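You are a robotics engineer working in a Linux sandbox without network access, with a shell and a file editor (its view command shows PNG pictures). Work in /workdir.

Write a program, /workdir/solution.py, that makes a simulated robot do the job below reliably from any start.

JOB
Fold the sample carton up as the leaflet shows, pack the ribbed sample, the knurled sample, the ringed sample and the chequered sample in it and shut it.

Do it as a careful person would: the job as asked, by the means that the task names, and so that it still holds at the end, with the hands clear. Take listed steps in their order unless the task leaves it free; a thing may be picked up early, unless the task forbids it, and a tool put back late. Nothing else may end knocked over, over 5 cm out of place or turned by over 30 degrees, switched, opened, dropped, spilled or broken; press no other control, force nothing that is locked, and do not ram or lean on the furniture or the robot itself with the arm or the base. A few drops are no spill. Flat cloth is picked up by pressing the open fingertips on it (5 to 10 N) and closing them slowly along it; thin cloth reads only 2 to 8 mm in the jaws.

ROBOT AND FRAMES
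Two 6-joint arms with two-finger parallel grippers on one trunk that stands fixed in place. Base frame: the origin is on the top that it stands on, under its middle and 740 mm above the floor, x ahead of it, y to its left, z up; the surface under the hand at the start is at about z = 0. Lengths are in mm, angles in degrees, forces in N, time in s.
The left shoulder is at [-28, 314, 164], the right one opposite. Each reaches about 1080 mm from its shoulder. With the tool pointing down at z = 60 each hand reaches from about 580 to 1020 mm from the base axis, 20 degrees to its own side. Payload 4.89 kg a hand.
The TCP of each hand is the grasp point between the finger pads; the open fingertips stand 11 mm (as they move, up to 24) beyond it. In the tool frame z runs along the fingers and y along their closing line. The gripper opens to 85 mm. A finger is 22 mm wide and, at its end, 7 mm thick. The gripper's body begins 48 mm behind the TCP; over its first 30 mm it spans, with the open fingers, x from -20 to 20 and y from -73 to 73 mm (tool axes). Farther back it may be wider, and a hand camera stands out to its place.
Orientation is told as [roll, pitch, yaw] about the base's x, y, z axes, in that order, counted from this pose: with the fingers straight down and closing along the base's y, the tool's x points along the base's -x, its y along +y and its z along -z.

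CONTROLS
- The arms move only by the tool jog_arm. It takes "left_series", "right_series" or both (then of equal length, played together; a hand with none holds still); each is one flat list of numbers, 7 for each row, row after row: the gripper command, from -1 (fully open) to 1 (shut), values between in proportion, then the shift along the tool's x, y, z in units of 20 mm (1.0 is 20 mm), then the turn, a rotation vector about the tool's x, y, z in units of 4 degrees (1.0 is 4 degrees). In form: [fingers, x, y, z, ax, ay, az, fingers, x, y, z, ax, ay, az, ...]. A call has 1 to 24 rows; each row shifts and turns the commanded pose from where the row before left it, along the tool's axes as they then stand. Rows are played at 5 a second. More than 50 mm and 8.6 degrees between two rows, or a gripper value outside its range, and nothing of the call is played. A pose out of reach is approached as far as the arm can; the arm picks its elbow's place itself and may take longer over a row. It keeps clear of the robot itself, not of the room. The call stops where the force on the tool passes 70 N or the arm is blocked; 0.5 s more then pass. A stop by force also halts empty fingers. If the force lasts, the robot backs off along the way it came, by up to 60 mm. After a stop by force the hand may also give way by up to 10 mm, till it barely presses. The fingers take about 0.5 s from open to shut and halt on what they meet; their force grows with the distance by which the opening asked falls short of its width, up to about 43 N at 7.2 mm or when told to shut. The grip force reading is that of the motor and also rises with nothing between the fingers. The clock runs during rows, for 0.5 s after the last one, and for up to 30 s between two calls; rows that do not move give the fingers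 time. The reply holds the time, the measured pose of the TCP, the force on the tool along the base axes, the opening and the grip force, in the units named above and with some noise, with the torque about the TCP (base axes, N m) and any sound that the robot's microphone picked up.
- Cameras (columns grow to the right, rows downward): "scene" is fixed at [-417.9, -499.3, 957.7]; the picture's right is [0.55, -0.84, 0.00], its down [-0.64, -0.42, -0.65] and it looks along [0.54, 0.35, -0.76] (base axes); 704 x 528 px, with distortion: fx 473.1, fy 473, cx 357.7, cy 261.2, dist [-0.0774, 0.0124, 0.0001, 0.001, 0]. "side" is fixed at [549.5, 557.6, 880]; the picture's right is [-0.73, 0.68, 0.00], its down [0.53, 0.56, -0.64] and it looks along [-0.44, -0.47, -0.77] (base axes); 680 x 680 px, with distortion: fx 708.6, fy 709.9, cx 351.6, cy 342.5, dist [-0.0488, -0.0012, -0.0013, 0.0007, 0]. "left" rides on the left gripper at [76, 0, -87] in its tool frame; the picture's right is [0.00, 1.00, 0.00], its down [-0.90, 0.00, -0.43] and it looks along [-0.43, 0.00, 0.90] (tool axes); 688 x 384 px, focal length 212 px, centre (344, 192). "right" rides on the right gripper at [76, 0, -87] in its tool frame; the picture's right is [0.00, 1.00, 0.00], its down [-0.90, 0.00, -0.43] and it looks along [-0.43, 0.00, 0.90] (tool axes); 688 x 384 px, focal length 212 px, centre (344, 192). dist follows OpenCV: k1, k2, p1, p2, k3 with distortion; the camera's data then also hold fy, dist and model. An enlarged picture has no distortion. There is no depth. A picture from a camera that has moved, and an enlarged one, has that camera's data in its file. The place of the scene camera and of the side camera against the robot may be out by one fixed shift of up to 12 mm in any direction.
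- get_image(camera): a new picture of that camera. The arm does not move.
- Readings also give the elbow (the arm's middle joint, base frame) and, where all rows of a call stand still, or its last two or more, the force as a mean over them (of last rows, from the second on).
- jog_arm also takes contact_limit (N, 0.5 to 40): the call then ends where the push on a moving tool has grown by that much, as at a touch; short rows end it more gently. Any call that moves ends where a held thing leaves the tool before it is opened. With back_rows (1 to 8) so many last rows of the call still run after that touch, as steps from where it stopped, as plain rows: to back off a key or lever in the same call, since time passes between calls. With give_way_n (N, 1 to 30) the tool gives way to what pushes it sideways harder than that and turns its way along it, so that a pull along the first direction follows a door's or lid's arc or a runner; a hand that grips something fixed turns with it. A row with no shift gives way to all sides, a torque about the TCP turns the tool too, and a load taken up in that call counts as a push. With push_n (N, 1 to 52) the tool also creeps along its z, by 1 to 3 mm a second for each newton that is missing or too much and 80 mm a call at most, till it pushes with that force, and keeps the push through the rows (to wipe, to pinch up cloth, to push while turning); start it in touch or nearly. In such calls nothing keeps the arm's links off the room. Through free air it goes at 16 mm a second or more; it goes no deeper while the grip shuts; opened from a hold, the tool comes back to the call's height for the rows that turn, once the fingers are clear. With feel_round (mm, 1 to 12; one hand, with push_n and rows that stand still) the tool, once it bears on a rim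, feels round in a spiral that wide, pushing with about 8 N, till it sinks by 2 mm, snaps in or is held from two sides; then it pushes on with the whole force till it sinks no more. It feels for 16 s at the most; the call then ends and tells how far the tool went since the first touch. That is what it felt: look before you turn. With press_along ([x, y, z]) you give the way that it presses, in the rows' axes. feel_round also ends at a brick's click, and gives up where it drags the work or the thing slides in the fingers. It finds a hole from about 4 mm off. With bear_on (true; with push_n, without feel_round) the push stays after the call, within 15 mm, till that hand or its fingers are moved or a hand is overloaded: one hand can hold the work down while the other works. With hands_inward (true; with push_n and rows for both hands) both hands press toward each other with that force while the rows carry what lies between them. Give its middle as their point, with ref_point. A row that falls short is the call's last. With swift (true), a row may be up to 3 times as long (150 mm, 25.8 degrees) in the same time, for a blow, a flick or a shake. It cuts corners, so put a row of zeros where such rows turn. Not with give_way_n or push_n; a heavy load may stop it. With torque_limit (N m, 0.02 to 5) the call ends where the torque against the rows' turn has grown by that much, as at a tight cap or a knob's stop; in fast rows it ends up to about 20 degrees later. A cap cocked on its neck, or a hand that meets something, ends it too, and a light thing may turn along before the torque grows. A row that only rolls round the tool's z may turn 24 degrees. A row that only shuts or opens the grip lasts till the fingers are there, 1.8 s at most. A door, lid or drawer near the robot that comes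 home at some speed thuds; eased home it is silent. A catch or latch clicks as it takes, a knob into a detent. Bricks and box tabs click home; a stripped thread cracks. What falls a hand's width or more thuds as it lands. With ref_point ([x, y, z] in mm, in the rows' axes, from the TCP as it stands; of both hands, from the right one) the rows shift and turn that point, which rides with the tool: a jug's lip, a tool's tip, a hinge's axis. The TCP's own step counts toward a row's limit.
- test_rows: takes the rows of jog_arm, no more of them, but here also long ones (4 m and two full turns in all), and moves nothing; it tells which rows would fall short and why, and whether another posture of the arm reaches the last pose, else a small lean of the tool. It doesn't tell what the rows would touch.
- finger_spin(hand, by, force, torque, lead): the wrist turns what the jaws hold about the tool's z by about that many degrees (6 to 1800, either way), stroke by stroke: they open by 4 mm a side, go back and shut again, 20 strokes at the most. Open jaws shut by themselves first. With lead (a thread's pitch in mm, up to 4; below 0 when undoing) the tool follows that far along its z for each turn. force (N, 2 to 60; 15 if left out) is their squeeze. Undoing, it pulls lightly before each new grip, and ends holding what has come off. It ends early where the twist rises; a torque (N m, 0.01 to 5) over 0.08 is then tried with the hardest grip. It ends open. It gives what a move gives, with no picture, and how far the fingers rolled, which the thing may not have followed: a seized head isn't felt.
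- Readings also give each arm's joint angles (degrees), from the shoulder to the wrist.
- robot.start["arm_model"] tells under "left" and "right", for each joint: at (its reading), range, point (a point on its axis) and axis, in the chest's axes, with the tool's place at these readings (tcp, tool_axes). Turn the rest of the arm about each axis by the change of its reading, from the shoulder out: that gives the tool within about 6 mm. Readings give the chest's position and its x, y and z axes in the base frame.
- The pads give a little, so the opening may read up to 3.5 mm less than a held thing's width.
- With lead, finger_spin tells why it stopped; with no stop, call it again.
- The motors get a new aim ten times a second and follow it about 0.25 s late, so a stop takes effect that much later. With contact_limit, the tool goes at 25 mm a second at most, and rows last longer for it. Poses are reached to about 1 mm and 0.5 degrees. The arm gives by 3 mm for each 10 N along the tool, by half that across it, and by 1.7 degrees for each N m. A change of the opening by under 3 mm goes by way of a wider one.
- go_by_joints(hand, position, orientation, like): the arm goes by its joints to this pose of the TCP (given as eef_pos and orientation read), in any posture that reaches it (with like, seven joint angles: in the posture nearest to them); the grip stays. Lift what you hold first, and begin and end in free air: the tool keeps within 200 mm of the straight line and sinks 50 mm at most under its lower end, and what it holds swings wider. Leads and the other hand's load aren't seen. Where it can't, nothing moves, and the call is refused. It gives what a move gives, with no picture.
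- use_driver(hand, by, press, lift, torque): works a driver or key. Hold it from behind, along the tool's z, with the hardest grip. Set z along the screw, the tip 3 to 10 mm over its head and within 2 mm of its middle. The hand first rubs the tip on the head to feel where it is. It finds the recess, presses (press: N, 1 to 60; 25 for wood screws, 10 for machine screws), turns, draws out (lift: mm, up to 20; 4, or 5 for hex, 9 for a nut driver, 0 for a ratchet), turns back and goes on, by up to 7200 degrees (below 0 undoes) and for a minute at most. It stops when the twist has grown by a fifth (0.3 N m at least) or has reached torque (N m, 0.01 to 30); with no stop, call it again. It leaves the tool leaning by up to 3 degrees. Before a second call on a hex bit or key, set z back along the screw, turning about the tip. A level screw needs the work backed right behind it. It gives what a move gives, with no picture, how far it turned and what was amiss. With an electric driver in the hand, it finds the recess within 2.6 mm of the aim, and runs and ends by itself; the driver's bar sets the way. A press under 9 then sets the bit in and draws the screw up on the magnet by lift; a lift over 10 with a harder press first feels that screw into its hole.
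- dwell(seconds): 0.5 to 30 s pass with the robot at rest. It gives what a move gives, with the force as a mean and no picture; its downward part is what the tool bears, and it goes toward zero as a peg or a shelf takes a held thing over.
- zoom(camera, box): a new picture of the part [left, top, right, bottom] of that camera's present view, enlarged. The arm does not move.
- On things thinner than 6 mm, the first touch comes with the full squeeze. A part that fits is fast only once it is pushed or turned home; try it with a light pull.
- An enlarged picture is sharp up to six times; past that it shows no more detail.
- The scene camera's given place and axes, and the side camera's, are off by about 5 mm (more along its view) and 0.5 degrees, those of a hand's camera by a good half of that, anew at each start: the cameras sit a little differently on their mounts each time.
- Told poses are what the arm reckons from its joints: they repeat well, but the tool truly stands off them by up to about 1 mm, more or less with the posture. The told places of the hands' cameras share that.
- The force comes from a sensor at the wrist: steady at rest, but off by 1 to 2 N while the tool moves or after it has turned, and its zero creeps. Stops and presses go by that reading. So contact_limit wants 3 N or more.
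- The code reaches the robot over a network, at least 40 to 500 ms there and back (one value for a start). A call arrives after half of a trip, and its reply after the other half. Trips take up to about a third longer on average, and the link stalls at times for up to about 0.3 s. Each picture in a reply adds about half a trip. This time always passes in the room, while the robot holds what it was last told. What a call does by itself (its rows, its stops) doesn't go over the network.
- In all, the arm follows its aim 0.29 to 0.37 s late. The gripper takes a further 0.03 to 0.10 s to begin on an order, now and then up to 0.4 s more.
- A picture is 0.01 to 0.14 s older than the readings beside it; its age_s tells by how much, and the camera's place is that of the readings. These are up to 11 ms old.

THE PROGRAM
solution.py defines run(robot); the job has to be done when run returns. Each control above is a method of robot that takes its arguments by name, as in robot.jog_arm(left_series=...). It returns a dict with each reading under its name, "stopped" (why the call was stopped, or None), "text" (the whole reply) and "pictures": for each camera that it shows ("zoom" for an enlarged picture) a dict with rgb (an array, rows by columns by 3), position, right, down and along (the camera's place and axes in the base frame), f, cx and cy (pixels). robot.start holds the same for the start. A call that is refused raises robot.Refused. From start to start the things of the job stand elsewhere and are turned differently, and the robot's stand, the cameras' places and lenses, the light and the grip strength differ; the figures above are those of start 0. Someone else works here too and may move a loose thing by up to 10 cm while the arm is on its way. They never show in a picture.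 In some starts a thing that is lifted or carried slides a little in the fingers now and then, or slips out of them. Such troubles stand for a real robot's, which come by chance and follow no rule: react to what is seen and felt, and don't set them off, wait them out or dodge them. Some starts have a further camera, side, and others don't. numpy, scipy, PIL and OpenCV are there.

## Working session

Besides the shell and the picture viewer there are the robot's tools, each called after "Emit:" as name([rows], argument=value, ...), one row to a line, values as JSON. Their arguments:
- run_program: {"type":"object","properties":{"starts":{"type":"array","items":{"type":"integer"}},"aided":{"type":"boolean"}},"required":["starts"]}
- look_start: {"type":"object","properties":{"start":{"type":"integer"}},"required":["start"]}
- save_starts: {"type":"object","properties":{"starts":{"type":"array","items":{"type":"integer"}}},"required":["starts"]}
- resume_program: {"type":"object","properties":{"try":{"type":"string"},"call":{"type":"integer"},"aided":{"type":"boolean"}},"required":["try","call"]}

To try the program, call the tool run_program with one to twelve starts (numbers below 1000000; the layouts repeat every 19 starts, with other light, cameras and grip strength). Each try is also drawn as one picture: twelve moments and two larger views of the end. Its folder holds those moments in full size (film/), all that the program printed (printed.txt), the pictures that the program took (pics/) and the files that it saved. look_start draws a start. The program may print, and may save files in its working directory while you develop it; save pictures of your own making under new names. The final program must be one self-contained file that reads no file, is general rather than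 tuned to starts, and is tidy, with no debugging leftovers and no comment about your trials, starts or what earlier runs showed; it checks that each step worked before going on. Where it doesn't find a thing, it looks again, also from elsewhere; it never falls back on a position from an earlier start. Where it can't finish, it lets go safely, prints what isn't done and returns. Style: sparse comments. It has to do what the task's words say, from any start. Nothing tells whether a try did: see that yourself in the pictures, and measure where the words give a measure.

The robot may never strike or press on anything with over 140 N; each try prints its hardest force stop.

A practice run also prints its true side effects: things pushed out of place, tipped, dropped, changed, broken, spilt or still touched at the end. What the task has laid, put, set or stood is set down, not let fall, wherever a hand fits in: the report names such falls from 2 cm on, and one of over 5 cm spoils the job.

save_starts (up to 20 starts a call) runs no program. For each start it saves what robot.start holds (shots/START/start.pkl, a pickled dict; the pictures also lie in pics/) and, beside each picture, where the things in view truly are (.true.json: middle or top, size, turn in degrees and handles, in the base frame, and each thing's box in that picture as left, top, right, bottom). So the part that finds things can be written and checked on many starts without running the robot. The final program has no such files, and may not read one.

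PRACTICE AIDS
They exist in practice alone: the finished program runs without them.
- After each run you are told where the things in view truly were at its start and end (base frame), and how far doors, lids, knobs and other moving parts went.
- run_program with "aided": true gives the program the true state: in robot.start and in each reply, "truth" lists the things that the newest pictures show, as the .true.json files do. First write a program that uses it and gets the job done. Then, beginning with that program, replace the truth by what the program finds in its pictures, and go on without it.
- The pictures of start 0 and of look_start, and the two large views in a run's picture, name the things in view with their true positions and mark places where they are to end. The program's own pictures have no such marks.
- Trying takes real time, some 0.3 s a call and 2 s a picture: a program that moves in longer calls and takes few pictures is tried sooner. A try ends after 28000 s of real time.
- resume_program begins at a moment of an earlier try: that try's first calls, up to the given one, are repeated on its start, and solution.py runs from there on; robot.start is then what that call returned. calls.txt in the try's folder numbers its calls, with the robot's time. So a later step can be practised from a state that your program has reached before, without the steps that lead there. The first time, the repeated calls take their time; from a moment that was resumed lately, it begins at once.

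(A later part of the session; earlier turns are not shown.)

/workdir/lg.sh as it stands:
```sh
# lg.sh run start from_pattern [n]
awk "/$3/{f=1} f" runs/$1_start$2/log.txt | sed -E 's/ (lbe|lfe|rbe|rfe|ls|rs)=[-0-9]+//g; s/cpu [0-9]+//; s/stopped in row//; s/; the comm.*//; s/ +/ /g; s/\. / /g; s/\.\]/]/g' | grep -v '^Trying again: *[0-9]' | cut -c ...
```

View /workdir/tmp/v.png

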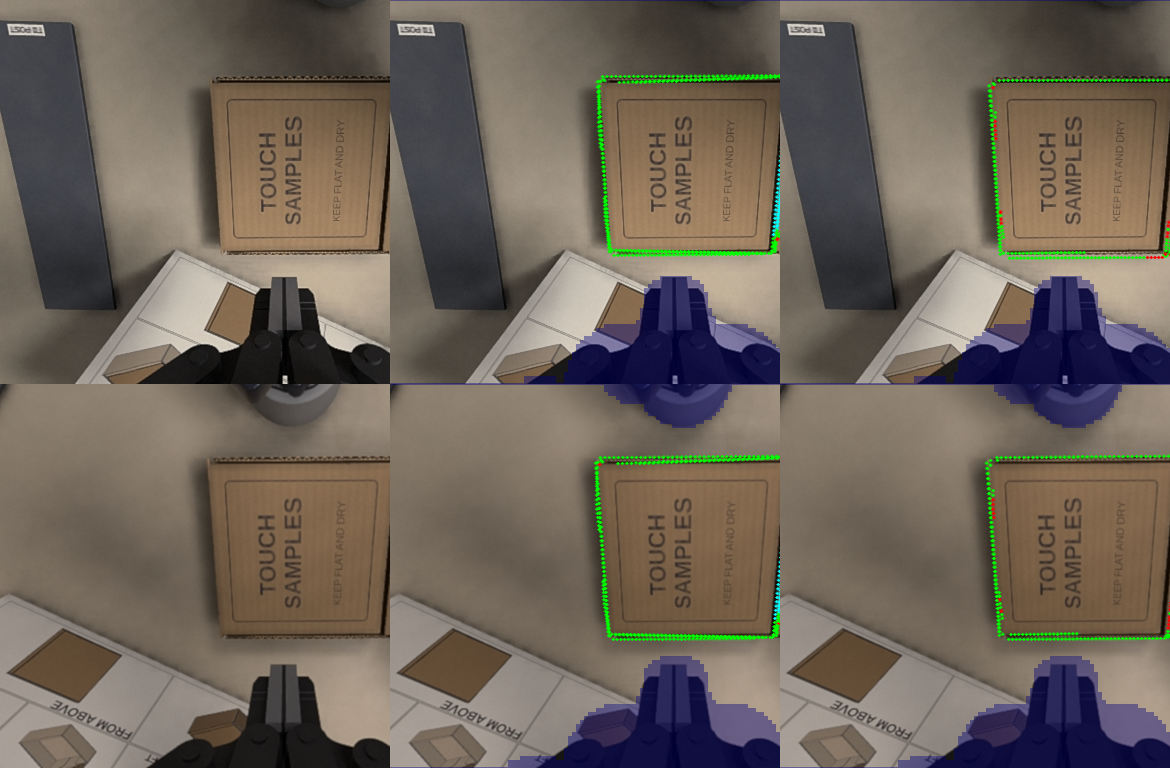

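```bash
cd /workdir; f(){ sed -E 's/ Fmax.*//; s/moved \[[^]]*\]//; s/cpu [0-9]+//; s/stopped in row//; s/; the comm.*//; s/ +/ /g; s/\. / /g; s/\.\]/]/g' | cut -c1-135; }; awk '/plan lid/{f=1} f' runs/063_start67/log.txt | f | head -32; echo; grep -n "plan back" runs/063_start70/log.txt | f; awk '/> raise_lid/{f=1} f' runs/063_start70/log.txt | grep -v "sample \|~" | f | awk '/plan chequered/{g=1} g||NR<4' | tail -22
```

```text
[557 t1237] plan lid right [147.5 68.9 23.9] cost 15 room 11 legs 1 
 > shut_lid right {'left': ([-55.0, 83.0, 56.0], [0.5, -0.5, -0.7]), 'right': ([36.0, -311.0, 53.0], [0.2, 0.5, -0.9])}
 STOP 566 24 (right hand): the force on the tool passed its limit at 81 N (the readin
 ~ 566 l [-56, 87, 56] F[0, 4, 4] w0.0 r [43, -79, 108] F[2, -3, 4] w74.2 MOVED [2 7 3] llw=82 lid=95 lf=-132 rlw=90 24 (right hand): t
Trying again: 24 (right hand): the force on the tool passed its limit at 81 N (the readings are from after the stop)
[572 t1266] look l 0.75 [146.7 70.9 24.8] err [ 0.7 -0.1 -0.2] bw=13/26 lid=42/46 lf=52/-71
[573 t1266] look l 0.81 [146.5 70.3 24.7] err [ 0.5 -0.7 -0.3] bw=27/26 lid=51/46 lf=-30/-71 rlw=73/90
[576 t1276] look l 0.97 [146.4 70.7 24.6] err [ 0.4 -0.3 -0.4] wt=80/90 bw=27/26 lid=46/46 lf=-73/-71
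[576 t1276] plan lid right [166.4 70.7 39.6] cost 0 room 26 legs 3 
[587 t1298] look l 1.00 [166.5 69.2 38.9] err [ 0.5 0.2 -0.1] wt=80/89 bw=26/25 lid=45/46 lf=-74/-71
[587 t1298] plan lid right [166.5 69.2 38.9] cost 0 room 26 legs 1 
 > shut_lid right {'left': ([-28.0, 83.0, 56.0], [0.5, -0.5, -0.7]), 'right': ([-25.0, -322.0, 24.0], [0.0, 0.5, -0.9])}
 STOP 596 21 (right hand): the force on the tool passed its limit at 77 N (the readin
 ~ 596 l [-29, 92, 57] F[0, 4, 7] w0.0 r [-19, -94, 110] F[0, -3, 1] w76.5 MOVED [ 1 10 2] bw=49 lid=68 lf=-138 rlw=90 21 (right hand):
Trying again: 21 (right hand): the force on the tool passed its limit at 77 N (the readings are from after the stop)
[601 t1328] look l 0.95 [167.4 71.8 40.7] err [ 6.4 -6.2 -0.3] wt=80/89 bw=26/27 lid=52/47 lf=-76/-70
[601 t1328] plan lid right [167.4 71.8 40.7] cost 0 room 26 legs 1 
 hover 605 True [-6.4 6.2 0.3]
Trying again: the carton is not where it was
[610 t1347] look l 0.92 [167.6 71.9 40.8] err [ 6.6 -6.1 -0.2] wt=80/89 bw=25/27 lid=53/47 lf=-76/-70
[610 t1347] plan lid right [167.6 71.9 40.8] cost 15 room 26 legs 1 
 hover 614 True [-6.6 6.1 0.2]
 > shut_lid right {'left': ([-28.0, 84.0, 59.0], [0.5, -0.5, -0.7]), 'right': ([-36.0, -324.0, 20.0], [-0.2, 0.5, -0.9])}
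 ~ 619 l [-28, 84, 39] F[0, 0, 0] w0.0 r [-41, -67, 76] F[-1, -1, 1] w70.7 MOVED [ 5 65 -4] bw=47 lid=69 rlw=90 
 ~ 620 l [-37, 94, 65] F[0, 0, -1] w0.0 MOVED [ 5 65 -4] bw=47 lid=69 rlw=90 the left arm fell short
 ~ 622 l [-26, 134, 119] F[1, 0, -1] w0.0 MOVED [ 5 65 -4] bw=47 lid=69 lf=-80 rlw=90 
 ~ 623 r [-41, -58, 64] F[-1, -1, 2] w70.7 MOVED [ 8 79 -6] bw=47 lid=69 rlw=90 
 ~ 624 l [-24, 82, 90] F[0, 0, 0] w0.0 MOVED [ 8 79 -6] bw=47 lid=69 lf=-79 rlw=90 
 ~ 625 l [-25, 87, 59] F[0, 0, 0] w0.0 r [-41, -54, 52] F[1, 0, 0] w70.7 MOVED [11 87 -8] bw=46 lid=70 rlw=90 
 ~ 626 l [-25, 106, 65] F[0, 0, 0] w0.0 MOVED [11 87 -8] bw=46 lid=70 rlw=90 
 ~ 627 r [-41, -54, 38] F[0, -1, 0] w70.7 MOVED [ 14 100 -9] bw=41 lid=62 rlw=90 
 ~ 628 r [-24, -85, 97] F[0, 0, -1] w70.7 MOVED [15 99 -9] llw=81 lid=50 lf=-60 rlw=90 

85:[395 t900] plan back right [146 182 7.9] cost 0 room 11 legs 1 
[555 t1215] plan lid right [ 80.9 160.1 37.3] cost 0 room 8 legs 10 
 hover 558 False [-0.9 6.9 -0.3]
[566 t1242] look l 0.93 [ 82.3 160.2 37.2] err [ 5.3 -6.8 0.2] bw=29/23 lid=-10/-3 lf=70/54
[566 t1242] plan lid right [ 82.3 160.2 37.2] cost 0 room 7 legs 1 
 hover 571 True [-5.3 6.8 -0.2]
Trying again: the carton is not where it was
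[579 t1270] look r 0.95 [ 81.7 162.4 37 ] err [ 4.7 -4.6 0 ] bw=27/22 lid=-9/-3 lf=71/54
[579 t1270] plan lid right [ 61.7 182.4 37 ] cost 0 room 9 legs 3 
 hover 583 False [-4.7 4.6 -0 ]
[591 t1296] look l 0.97 [ 57.7 187.2 36.4] err [ 0.7 1.2 -0.6] bw=22/23 lid=-2/-3 lf=58/54
Trying again: the arms cannot get at the lid
[594 t1309] look l 0.97 [ 57.4 186.9 36.5] err [ 0.4 0.9 -0.5] bw=22/23 lid=-2/-3 lf=57/54
Trying again: the arms cannot get at the lid
[597 t1322] look l 0.97 [ 57.7 187 36.5] err [ 0.7 1 -0.5] bw=22/23 lid=-3/-3 lf=58/54
Trying again: the arms cannot get at the lid
[600 t1335] look l 0.97 [ 57.9 187.1 36.4] err [ 0.9 1.1 -0.6] bw=22/23 lid=-3/-3 lf=58/54
Trying again: the arms cannot get at the lid
[603 t1347] look l 0.97 [ 57.5 187.1 36.5] err [ 0.5 1.1 -0.5] bw=22/23 lid=-2/-3 lf=57/54
Trying again: the arms cannot get at the lid
[606 t1360] look l 0.97 [ 57.6 186.8 36.5] err [ 0.6 0.8 -0.5] bw=22/23 lid=-3/-3 lf=58/54
Not done: shut the lid Reason: the card does not stay folded.
END 606 bw=23 fw=90 iw=93 lbe=86 lfe=90 llw=91 ls=90 lid=-3 lf=54 rbe=85 rfe=90 rlw=93 rs=90 wt=86
```

```bash
cd /workdir; ls; wc -l lib0.py kin.py core.py model.py ops.py act.py plan.py see.py job.py dbg.py; cat mk.sh
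```

```text
__pycache__
a.png
act.py
aid.py
b.png
bak
bak2
bak3
c.png
chk.py
chk2.py
core.py
dbg.py
dry.py
drydir
drys.sh
e.py
job.py
kin.py
last.sh
layouts.py
lg.sh
lib0.py
mk.sh
mkres.py
model.py
mont.py
ops.py
pics
pk.py
plan.py
probe.py
r.png
res.py
res_tab.py
runs
see.py
shots
solution.py
start0
tmp
vis.py
vt.py
   53 lib0.py
  121 kin.py
  139 core.py
   98 model.py
  189 ops.py
  173 act.py
  235 plan.py
  288 see.py
  441 job.py
  107 dbg.py
 1844 total
cat lib0.py kin.py core.py model.py ops.py act.py plan.py see.py job.py "$@" > solution.py; python3 -m py_compile solution.py
```

```bash
cd /workdir; cat job.py
```

```text
class Eyes(Planner):
    """Keeps up with where things are."""

    def __init__(self, robot):
        super().__init__(robot)
        self.cameras = {h: Camera() for h in SIDE}
        self.creases = []
        self.latched = self.sure = self.alarmed = self.handled = False

    def picture(self, h, points=None):
        """A picture from a hand, enlarged round the points if any are given."""
        balls = np.vstack([self.read(k).arm(k).all[0] for k in SIDE] + [MAST])
        if points is None:
            return View(self.cameras[h], self.robot.get_image(camera=h)['pictures'][h], balls)
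        whole, at = self.robot.start['pictures'][h], self.read(h)
        p = (points - at.tcp[0] - at.R[0] @ EYE) @ at.R[0] @ LENS.T
        size = V(*whole['rgb'].shape[1::-1])
        p = np.clip(p[:, :2] / np.maximum(p[:, 2:], 1) * whole['f'] + (whole['cx'], whole['cy']), 0, size)
        half = size / 2 * min(1, ((np.ptp(p, axis=0) + 44) / size).max())
        middle = np.clip((p.min(0) + p.max(0)) / 2, half, size - half)
        box = np.rint(np.r_[middle - half, middle + half]).astype(int).tolist()
        return View(self.cameras[h], self.robot.zoom(camera=h, box=box)['pictures']['zoom'], balls)

    def viewpoints(self, points, hands=SIDE, turns=(0, 180), aside=0 * Z):
        """Poses from which a hand sees most of the points, the best first."""
        middle, found = (points.min(0) + points.max(0)) / 2 * (1, 1, 0) + aside, []
        shifts = [V(x, y, z) for z in (0, 70, 140) for x, y in ((0, 0), (50, 0), (-50, 0), (0, 70), (0, -70), (100, 0), (100, -110))]
        options = [(d, turn + off, np.linalg.norm(d) / 5 + abs(off) / 2) for d in shifts for turn in turns for off in (0, 22, -22, 45, -45)]
        poses = joined(view_pose(middle + Z * 330 + d, self.place[2] + turn) for d, turn, _ in options)
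        for h in hands:
            A, room = poses.arm(h), self.room(h, poses, PARK[OTHER[h]], self.place)
            travel = abs(A.q - self.at[h].arm(h).q).max(1)
            for i in np.flatnonzero(room > 14):
                eye = poses.tcp[i] + poses.R[i] @ EYE
                p = (points - eye) @ poses.R[i] @ LENS.T
                seen = (abs(p[:, :2]) < p[:, 2:] * (1.5, .85)).all(1) & ~behind_balls(eye, points, np.vstack([A.all[i], MAST]))
                found.append((options[i][2] + travel[i] / 10 - min(room[i], 35) / 2 - 300 * seen.mean(), h, poses[i]))
        return [f[1:] for f in sorted(found, key=lambda f: f[0])]

    def go_look(self, points, **options):
        """Takes a hand to the best viewpoint that it can get to; tells which hand."""
        found = self.viewpoints(points, **options)
        for h, goal in found[:12:3] + found[12::1 + len(found) // 9]:
            try:
                self.arrange({h: goal, OTHER[h]: PARK[OTHER[h]]})
                return h
            except Failed:
                self.retreat()
        raise Failed('no hand gets to a place to look from')

    def overview(self, shift):
        views = []
        for x, high in ((420, 600), (150, 520)):
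            with suppress(Failed):
                self.arrange({h: view_pose(V(x, 230 * s - 30, high) + shift, 180) for h, s in SIDE.items()})
            views += [self.picture(h) for h in SIDE]
        return views

    def survey(self):
        """Finds the things from high up, and learns the cameras' errors from the flat blank."""
        self.blocks, views = [(500, 0, 0, 250, 600, 280, 0)], []
        self.must({h: at.shifted(Z * max(0, 345 - at.tip[0, 2])) for h, at in self.at.items()})
        for shift in OVERVIEWS:
            views += self.overview(shift)
            for camera in self.cameras.values():
                camera.table = np.median(np.vstack([v.colours(TABLE) for v in views if v.camera is camera]), 0)
            place = hunt(views, 'card', BLANK_RIM, V(210, 50, 0), (240, 400), 180, 16, 2)
            if place is not None and self.take_stock(views):
                self.place = place
                self.calibrate()
                self.take_stock(views)
                return self.look()
        raise Failed('the blank, the leaflet and the four samples are not all to be seen')

    def take_stock(self, views):
        leaflet = hunt(views, 'paper', LEAFLET_RIM, V(400, 0, -90), (200, 400), 90, 20, 3)
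        coloured = [hunt(views, name, sample_rim(7), V(250, -100, 0), (300, 500), 45, 12, 3) for name in SAMPLES[:3]]
        coloured = [at for at in coloured if at is not None]
        if leaflet is None or not coloured:
            return False
        board = hunt(views, 'board', BOARD_RIM, np.median(coloured, 0), (130, 130), 90, 9, 3)
        if board is None:
            return False
        self.blocks = [(*leaflet, 210, 96.5, 270, 146), (*board, 158, 45, 25, 0)]
        return all([self.find_sample(views, name, board, 220) for name in SAMPLES])

    def calibrate(self):
        for _ in range(3):
            views = []
            for h, turns in ((h, turns) for h in SIDE for turns in ((0,), (90, 270), (180,))):
                rim = to_base(self.place, self.shape.rim)
                with suppress(Failed):
                    view = self.picture(self.go_look(rim, hands=[h], turns=turns), rim)
                    place, _ = fit_carton([view], self.place, self.shape, [], (24, 12, 6, 3))
                    if edges_found([view], place, self.shape, 5)[0] > .7 and abs(place - self.place).max() < 20:
                        views.append(view)
                    elif self.look() and abs(place - self.place).max() > 20:
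                        views = []
            self.place, _ = fit_carton(views, self.place, self.shape, [], (20, 10, 6, 4, 3, 2, 2), [*self.cameras.values()])
            if all(edges_found([v], self.place, self.shape)[0] > .8 for v in views) and len({v.camera for v in views}) == 2:
                return
            self.look()

    def moved_to(self, place):
        self.samples, self.place = self.samples_with(place), place

    def measure(self, view, place):
        """Fits the carton to a view from a guess of its place; tells the share of its edges that is found."""
        place, shape = read_carton(view, place, self.shape, self.creases, DOUBLE_WALL if self.latched else ())
        found, tried = edges_found([view], place, shape)
        return found * min(1, tried / 130), place, shape

    def look(self):
        """Looks down on the carton and measures its place and creases; seeks it if it is not where it was."""
        for attempt, aside in enumerate((0 * Z, 0 * Z, V(70, 60, 40), V(60, -90, 70), V(-40, 90, 110))):
            rim = to_base(self.place, self.shape.rim)
            h = self.go_look(rim, aside=aside)
            view = self.picture(h, rim)
            found, place, shape = self.measure(view, self.place)
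            if found > .82 - .05 * attempt:
                self.sure = abs(place - self.place).max() < 3
                self.moved_to(place)
                self.shape = shape
                return view
            wide = [self.picture(h)] + (self.overview(OVERVIEWS[attempt - 1]) if attempt > 1 else [])
            guess = hunt(wide, 'card', silhouette(wide[0], self.place, self.shape), self.place, (140, 140), 50, 12, 3)
            if guess is not None:
                better, place, shape = self.measure(wide[0], guess)
                if better > found:
                    self.moved_to(place)
                    self.shape = shape
        raise Failed('the carton cannot be made out')

    def floor_at(self, at):
        if block_gap(V(*at[:2], 0, 0)[None], self.blocks[1]) < 0:
            return 7
        uv = to_carton(self.place, V(*at[:2], 0))[:2] if self.place is not None else V(999, 999)
        under = (uv @ BOUNDS[:, :2] + BOUNDS[:, 2]).max(1) < 0
        return 3 * any(on and name not in self.shape.raised for name, on in zip(PANELS, under))

    def find_sample(self, views, name, near, span):
        """Notes where the sample stands, if the views show it within span of near."""
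        at = hunt(views, name, sample_rim(self.floor_at(near)), near[:3], (span, span), 45, 8, 2)
        if at is not None:
            at = hunt(views, name, sample_rim(self.floor_at(at)), at, (10, 10), 8, 4, .5)
        if at is not None:
            self.samples[name] = V(*at, self.floor_at(at))
        return at is not None

    def seek_sample(self, name):
        """Looks for a sample that is not where it was: from above, then slantwise from all round."""
        last = self.samples[name]
        around = V(*last[:2], 10) + np.mgrid[-110:111:55, -110:111:55, 0:1].reshape(3, -1).T
        for aside in (0 * Z, *(level(a) * 190 for a in (-90, 0, -45, 90, -135, 45))):
            with suppress(Failed):
                views = [self.picture(self.go_look(around, turns=(0, 90, 180, 270), aside=aside))]
                if self.find_sample(views, name, last, 170):
                    return self.find_board(views)
        for shift in OVERVIEWS:
            if self.find_sample(self.overview(shift), name, V(250, 0, 0), 480):
                return
        raise Failed('the %s sample is nowhere to be seen' % name)

    def find_board(self, views):
        board = hunt(views, 'board', BOARD_RIM, V(*self.blocks[1][:3]), (120, 120), 30, 9, 3)
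        if board is not None and abs(np.cross(level(board[2]), board - self.blocks[1][:3])[2]) > 12:
            self.blocks[1] = (*board, *self.blocks[1][3:])


class Job(Eyes):
    def approach(self, goals):
        """Brings the hands over their goals, and down if the carton is still where it was seen."""
        self.arrange({**PARK, **{h: g.shifted(Z * 62) for h, g in goals.items()}})
        self.confirm(goals)
        self.lower(goals)

    def confirm(self, hands):
        # After an alarm that a fresh look did not bear out, the look counts.
        alarm = carton_moved([self.picture(h) for h in hands], self.place, self.shape)
        self.alarmed = alarm and not (self.alarmed and self.sure)
        if self.alarmed:
            raise Failed('the carton is not where it was')

    def carry(self, way):
        """Slides the carton over the table: by a wall if one stands, else under a pressing finger."""
        way = self.straighten(way)
        h, grip, n = self.grip_for(way)
        if self.shape.raised:
            held = pose(grip.tip[0], grip.R[0], 7.5 if abs(grip.tip[0, 1] - 83) < 1 else 0)
            self.approach({h: grip.placed(self.place)})
            self.must({h: held[[0, 0, 0]].placed(self.place)})
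            if not 1 < self.width(h) - held.w[0] < 6:
                raise Failed('the wall is not between the fingers')
        else:
            grip, held = grip.shifted(Z * 3), grip.shifted(-Z * 6)
            self.approach({h: grip.placed(self.place)})
            self.must({h: held[[0, 0]].placed(self.place)}, step=1.2)
        self.must({h: joined(held.placed(at) for at in [*way[:n], way[n - 1]])})
        self.moved_to(way[n - 1])
        self.must({h: (grip[[0, 0]] + grip.shifted(Z * 50)).placed(self.place)})

    def position(self, tasks, fit):
        """Moves the carton till one of the tasks can be done; tells how."""
        for moves in range(8):
            how, route = self.plan(tasks, fit, moves)
            if len(route) == 1:
                return how
            self.carry(route)
            self.look()
        raise Failed('the carton cannot be brought into reach')

    def prepare(self, tasks):
        """Places the carton, holds it down and brings the other hand to the start of one of the tasks."""
        task, W, way, hold, _ = self.position(tasks, self.fit)
        self.tried[way['name'], W] += 1
        path, hold = way['path'].placed(self.place), hold.placed(self.place)
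        self.approach({W: path[0], OTHER[W]: hold.shifted(Z * 2.5)})
        if not self.possible({W: path}):
            self.tried[way['name'], W] += 1
            raise Failed('the fold is out of reach')
        self.hold(OTHER[W], 40 if hold.tip[0, 2] < 30 else 20)
        return task, W, way

    def ahead(self, d):
        return rv(Z, self.place[2]) @ d

    def fold_panel(self, task, W, way):
        out, args = self.ahead(PANELS[task.name][2]), way['args']
        fold = fold_path(*args, way['top']).placed(self.place)
        if self.shape[task.name] < 25:
            d, over = self.bear(W, pry_path(*args).placed(self.place)[0], out, 17)
            self.must({W: pry_path(*args, over).placed(self.place).shifted(d)})
            fold = fold.shifted(d)
        self.must({W: fold + fold[[-1, -1]]})
        # A crease that is held bent springs back less; the flap is to stay springy.
        self.dwell(.5 if task.name == 'flap' else 9)
        self.must({W: fold[[-3, -5, -7, -8, -9]] + fold[-9].shifted(out * 6 + Z * 50)})

    def fold_ear(self, task, W, way):
        self.must({W: way['path'][1:].placed(self.place)})

    def stand_front(self, task, W, way):
        u, R = way['args']
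        args = V(u, 141.7, 1.5), Y, 3.8 + front_edge(u), R
        d, over = self.bear(W, pry_path(*args).placed(self.place)[0], self.ahead(Y), 16)
        stand = stand_path(u, R)
        self.must({W: (pry_path(*args, over, 45) + stand[0].shifted(Z * 3) + stand).placed(self.place).shifted(d)})

    def roll_front(self, task, W, way):
        """Rolls the front wall over the ears; the other hand then presses on its top till both tabs click home."""
        H, roll = OTHER[W], way['path'].placed(self.place)
        if self.shape['front'] < 75:
            self.clicks = 0
        self.must({W: roll[1:]})
        self.shape = self.shape.but(DOUBLE_WALL)
        self.release()
        presses, used = [task.then[k].placed(self.place) for k in self.follow(task, way, W, self.place)[1][:40]], []
        for press in presses:
            if self.clicks < 2 and len(used) < 5 and all(abs(press.R - p.R).max() > .1 or abs(press.tip - p.tip).max() > 40 for p in used):
                used.append(press)
                with suppress(Failed):
                    self.arrange({H: press})
                    self.press_wall(W, press)
        self.grip(W, 34)
        self.must({W: self.at[W].shifted(-self.at[W].R[0, :, 2] * 60)})
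        self.holder = H
        if self.clicks < 2:
            raise Failed('the tabs do not click home')
        self.latched = True

    def press_wall(self, W, press):
        H = OTHER[W]
        idle = self.force(H)[2]
        for w in (8.5, 14):
            self.grip(W, w)
            for dz in range(9, 34, 3):
                stop = self.play({H: press.shifted(-Z * dz)[[0, 0]]}, step=1.5)
                if stop or self.force(H)[2] - idle > (24 if self.clicks >= 2 else 40):
                    break
            self.play({H: press.shifted(-Z * 3)})
            self.grip(W, 8.5)
            if stop or self.clicks >= 2:
                return

    def raise_lid(self, task, W, way):
        path = way['path'].placed(self.place)
        self.must({W: path[1:5]}, step=20)
        if self.width(W) < 1:
            raise Failed('the wing is not between the fingers')
        self.must({W: path[5:26]})
        self.dwell(8)
        self.must({W: path[26:]})

    def shut_lid(self, task, W, way):
        """One hand brings the lid down, wings inside; the other lets go of the front wall and tucks the flap in."""
        H = OTHER[W]
        lid = lambda *angles: joined(lid_pose(*way['args'], a) for a in angles).placed(self.place)
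        self.must({W: way['path'][1:].placed(self.place)})
        self.release()
        self.shape = task.shapes[-1]
        k = self.follow(task, way, W, self.place)[1][0]
        tuck = lambda angles: joined(tuck_pose(*task.then_args[k], a, f) for a, f in angles).placed(self.place)
        self.arrange({H: task.then[k][0].placed(self.place)})
        self.must({W: lid(58, 60, 62, 64, 66, 68, 68)})
        self.must({H: tuck([(68, 25)]).shifted(Z * 8) + tuck((68, f) for f in (25, 40, 50, 58, 66, 74, 74, 82, 90, 96, 102, 102))})
        down = 70, 72, 74, 76, 78, 79, 79
        self.must({W: lid(*down), H: tuck((a, 102) for a in down)})
        self.must({H: self.at[H].shifted(self.ahead(Y * 20 + Z * 6))}, step=7)
        self.must({W: lid(82, 85, 88, 90, 92, 92)})
        at = self.at[W]
        self.must({W: at.shifted(self.ahead(-Y * 6)) + at.shifted(-at.R[0, :, 2] * 70)}, step=10)

    def recover(self, why):
        print('Trying again:', why)
        self.setbacks += 1
        self.retreat()

    def attempt(self, creases, make_task, act, after):
        """Works at the handiest of the creases and looks at what has come of it."""
        try:
            task, W, way = self.prepare([make_task(self.shape, name) for name in creases])
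            act(task, W, way)
            self.release()
            self.shape, self.setbacks = self.shape.but(after(task.name)), 0
        except Failed as why:
            self.recover(why)
        self.look()

    def fold(self, least, creases, make_task, act, after):
        """Works at the creases till each is seen to stand at the least angle or more."""
        self.setbacks, self.creases = 0, [name for crease in creases for name in after(crease)]
        for left in range(4 + 2 * len(creases), -1, -1):
            todo = [name for name in creases if self.shape[name] < least]
            if not todo:
                return
            if left:
                self.attempt(todo, make_task, act, after)
        raise Failed('the card does not stay folded')

    def double_wall(self):
        """A wall that stands though its tabs were not heard is pressed once more."""
        rolling = ['front'], roll_task, self.roll_front, lambda _: DOUBLE_WALL
        self.fold(82, *rolling)
        if not self.latched:
            self.attempt(*rolling)
            self.fold(82, *rolling)
        self.shape, self.latched = self.shape.but(DOUBLE_WALL), True

    def inside(self, name):
        """How far the sample in the carton keeps off where the wings and the flap come down; None if it is not in it."""
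        x, y, yaw, _ = self.samples[name]
        u, v, _ = to_carton(self.place, to_base((x, y, yaw), sample_rim(0)[:, 0])).T
        if max(abs(u).max(), abs(v).max()) < 90:
            return min(72 - abs(u).max(), 73 - v.max())

    def holding(self, h):
        if not 40 < self.width(h) < 50:
            raise Failed('the sample is not between the fingers')

    def free_slots(self, name):
        others = [to_carton(self.place, V(*at[:2], 0)) for other, at in self.samples.items() if other != name]
        free = [all(abs(p - q)[:2].max() > 44 for q in others) for p, _ in SLOTS]
        # The fingers at a side slot reach over the next end slot, so the side slots are filled first.
        slots = [slot for k, slot in enumerate(SLOTS) if free[k] and (k < 2 or not free[k - 2])]
        if not slots:
            raise Failed('there is no free place in the carton')
        return slots

    def pack_sample(self, name):
        task, h, i, j = self.position([Packing(name, self.samples[name][3], self.shape, self.free_slots(name))], self.fit_sample)
        self.tried[name, h, i] += 1
        seen, grip, put = self.samples[name], task.grips[i].opened(64), task.puts[j].placed(self.place).opened(36)
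        self.arrange({**PARK, h: grip.placed(seen).shifted(Z * 62)})
        views = [self.picture(h)]
        if not self.find_sample(views, name, seen, 130):
            self.seek_sample(name)
        if abs(self.samples[name] - seen).max() > 12 or abs(self.samples[name] - seen)[3] > 0:
            self.find_board(views)
            raise Failed('the sample is not where it was')
        self.lower({h: grip.placed(self.samples[name])})
        self.grip(h, 36)
        self.holding(h)
        self.loaded, self.picked, self.handled = h, self.at[h], True
        self.must({h: self.at[h].shifted(Z * 20)}, step=10, carrying=True)
        self.arrange({h: put.shifted(Z * 75)})
        self.holding(h)
        self.confirm([h])
        self.must({h: put.shifted(Z * 30)}, step=22, carrying=True)
        self.set_down()

    def pack(self):
        """Puts each sample into a slot; one that ends up in the lid's way is set again."""
        self.setbacks, self.creases = 0, []
        for _ in range(14):
            room = {name: self.inside(name) for name in SAMPLES}
            todo = [name for name in SAMPLES if room[name] is not None and room[name] < 0 and self.tried[name] < 2]
            todo += sorted((name for name in SAMPLES if room[name] is None), key=lambda name: self.tried[name])
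            if not todo:
                return
            self.handled = False
            try:
                self.pack_sample(todo[0])
            except Failed as why:
                self.recover(why)
                self.tried[todo[0]] += 1
            view = self.look()
            for name in SAMPLES:
                if not self.find_sample([view], name, self.place, 64) and name == todo[0] and self.handled:
                    self.seek_sample(name)
        raise Failed('not all samples are in the carton')

    def steps(self):
        sides, wings = ([(name, s) for s in (1, -1)] for name in ('side', 'wing'))
        ears = [('ear', s, t) for s in (1, -1) for t in (1, -1)]
        side_up = lambda name: {name: 87, ('ear', name[1], 1): -13, ('ear', name[1], -1): -13}
        return {
            'find the carton and the samples': self.survey,
            'fold up the sides': lambda: self.fold(80, sides, side_task, self.fold_panel, side_up),
            'turn in the ears': lambda: self.fold(68, ears, ear_task, self.fold_ear, lambda name: {name: 83}),
            'raise the front wall': lambda: self.fold(10, ['front'], stand_task, self.stand_front, lambda _: {'front': 16, 'top': 7, 'inner': 7}),
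            'roll the front wall over': self.double_wall,
            'crease the flap': lambda: self.fold(42, ['flap'], flap_task, self.fold_panel, lambda name: {name: 53}),
            'crease the wings': lambda: self.fold(86, wings, wing_task, self.fold_panel, lambda name: {name: 93}),
            'raise the back wall': lambda: self.fold(27, ['back'], lift_task, self.raise_lid, lambda name: {name: 38, 'lid': 0}),
            'pack the samples': self.pack,
            'shut the lid': lambda: self.fold(88, ['lid'], shut_task, self.shut_lid, lambda _: STANCES['lid'][1])}


def run(robot):
    job = Job(robot)
    steps = job.steps()
    try:
        for title in list(steps):
            steps[title]()
            del steps[title]
    except Exception as why:
        print('Not done: %s. Reason: %s.' % ('; '.join(steps), why))
        with suppress(Failed, robot.Refused):
            job.retreat()
```

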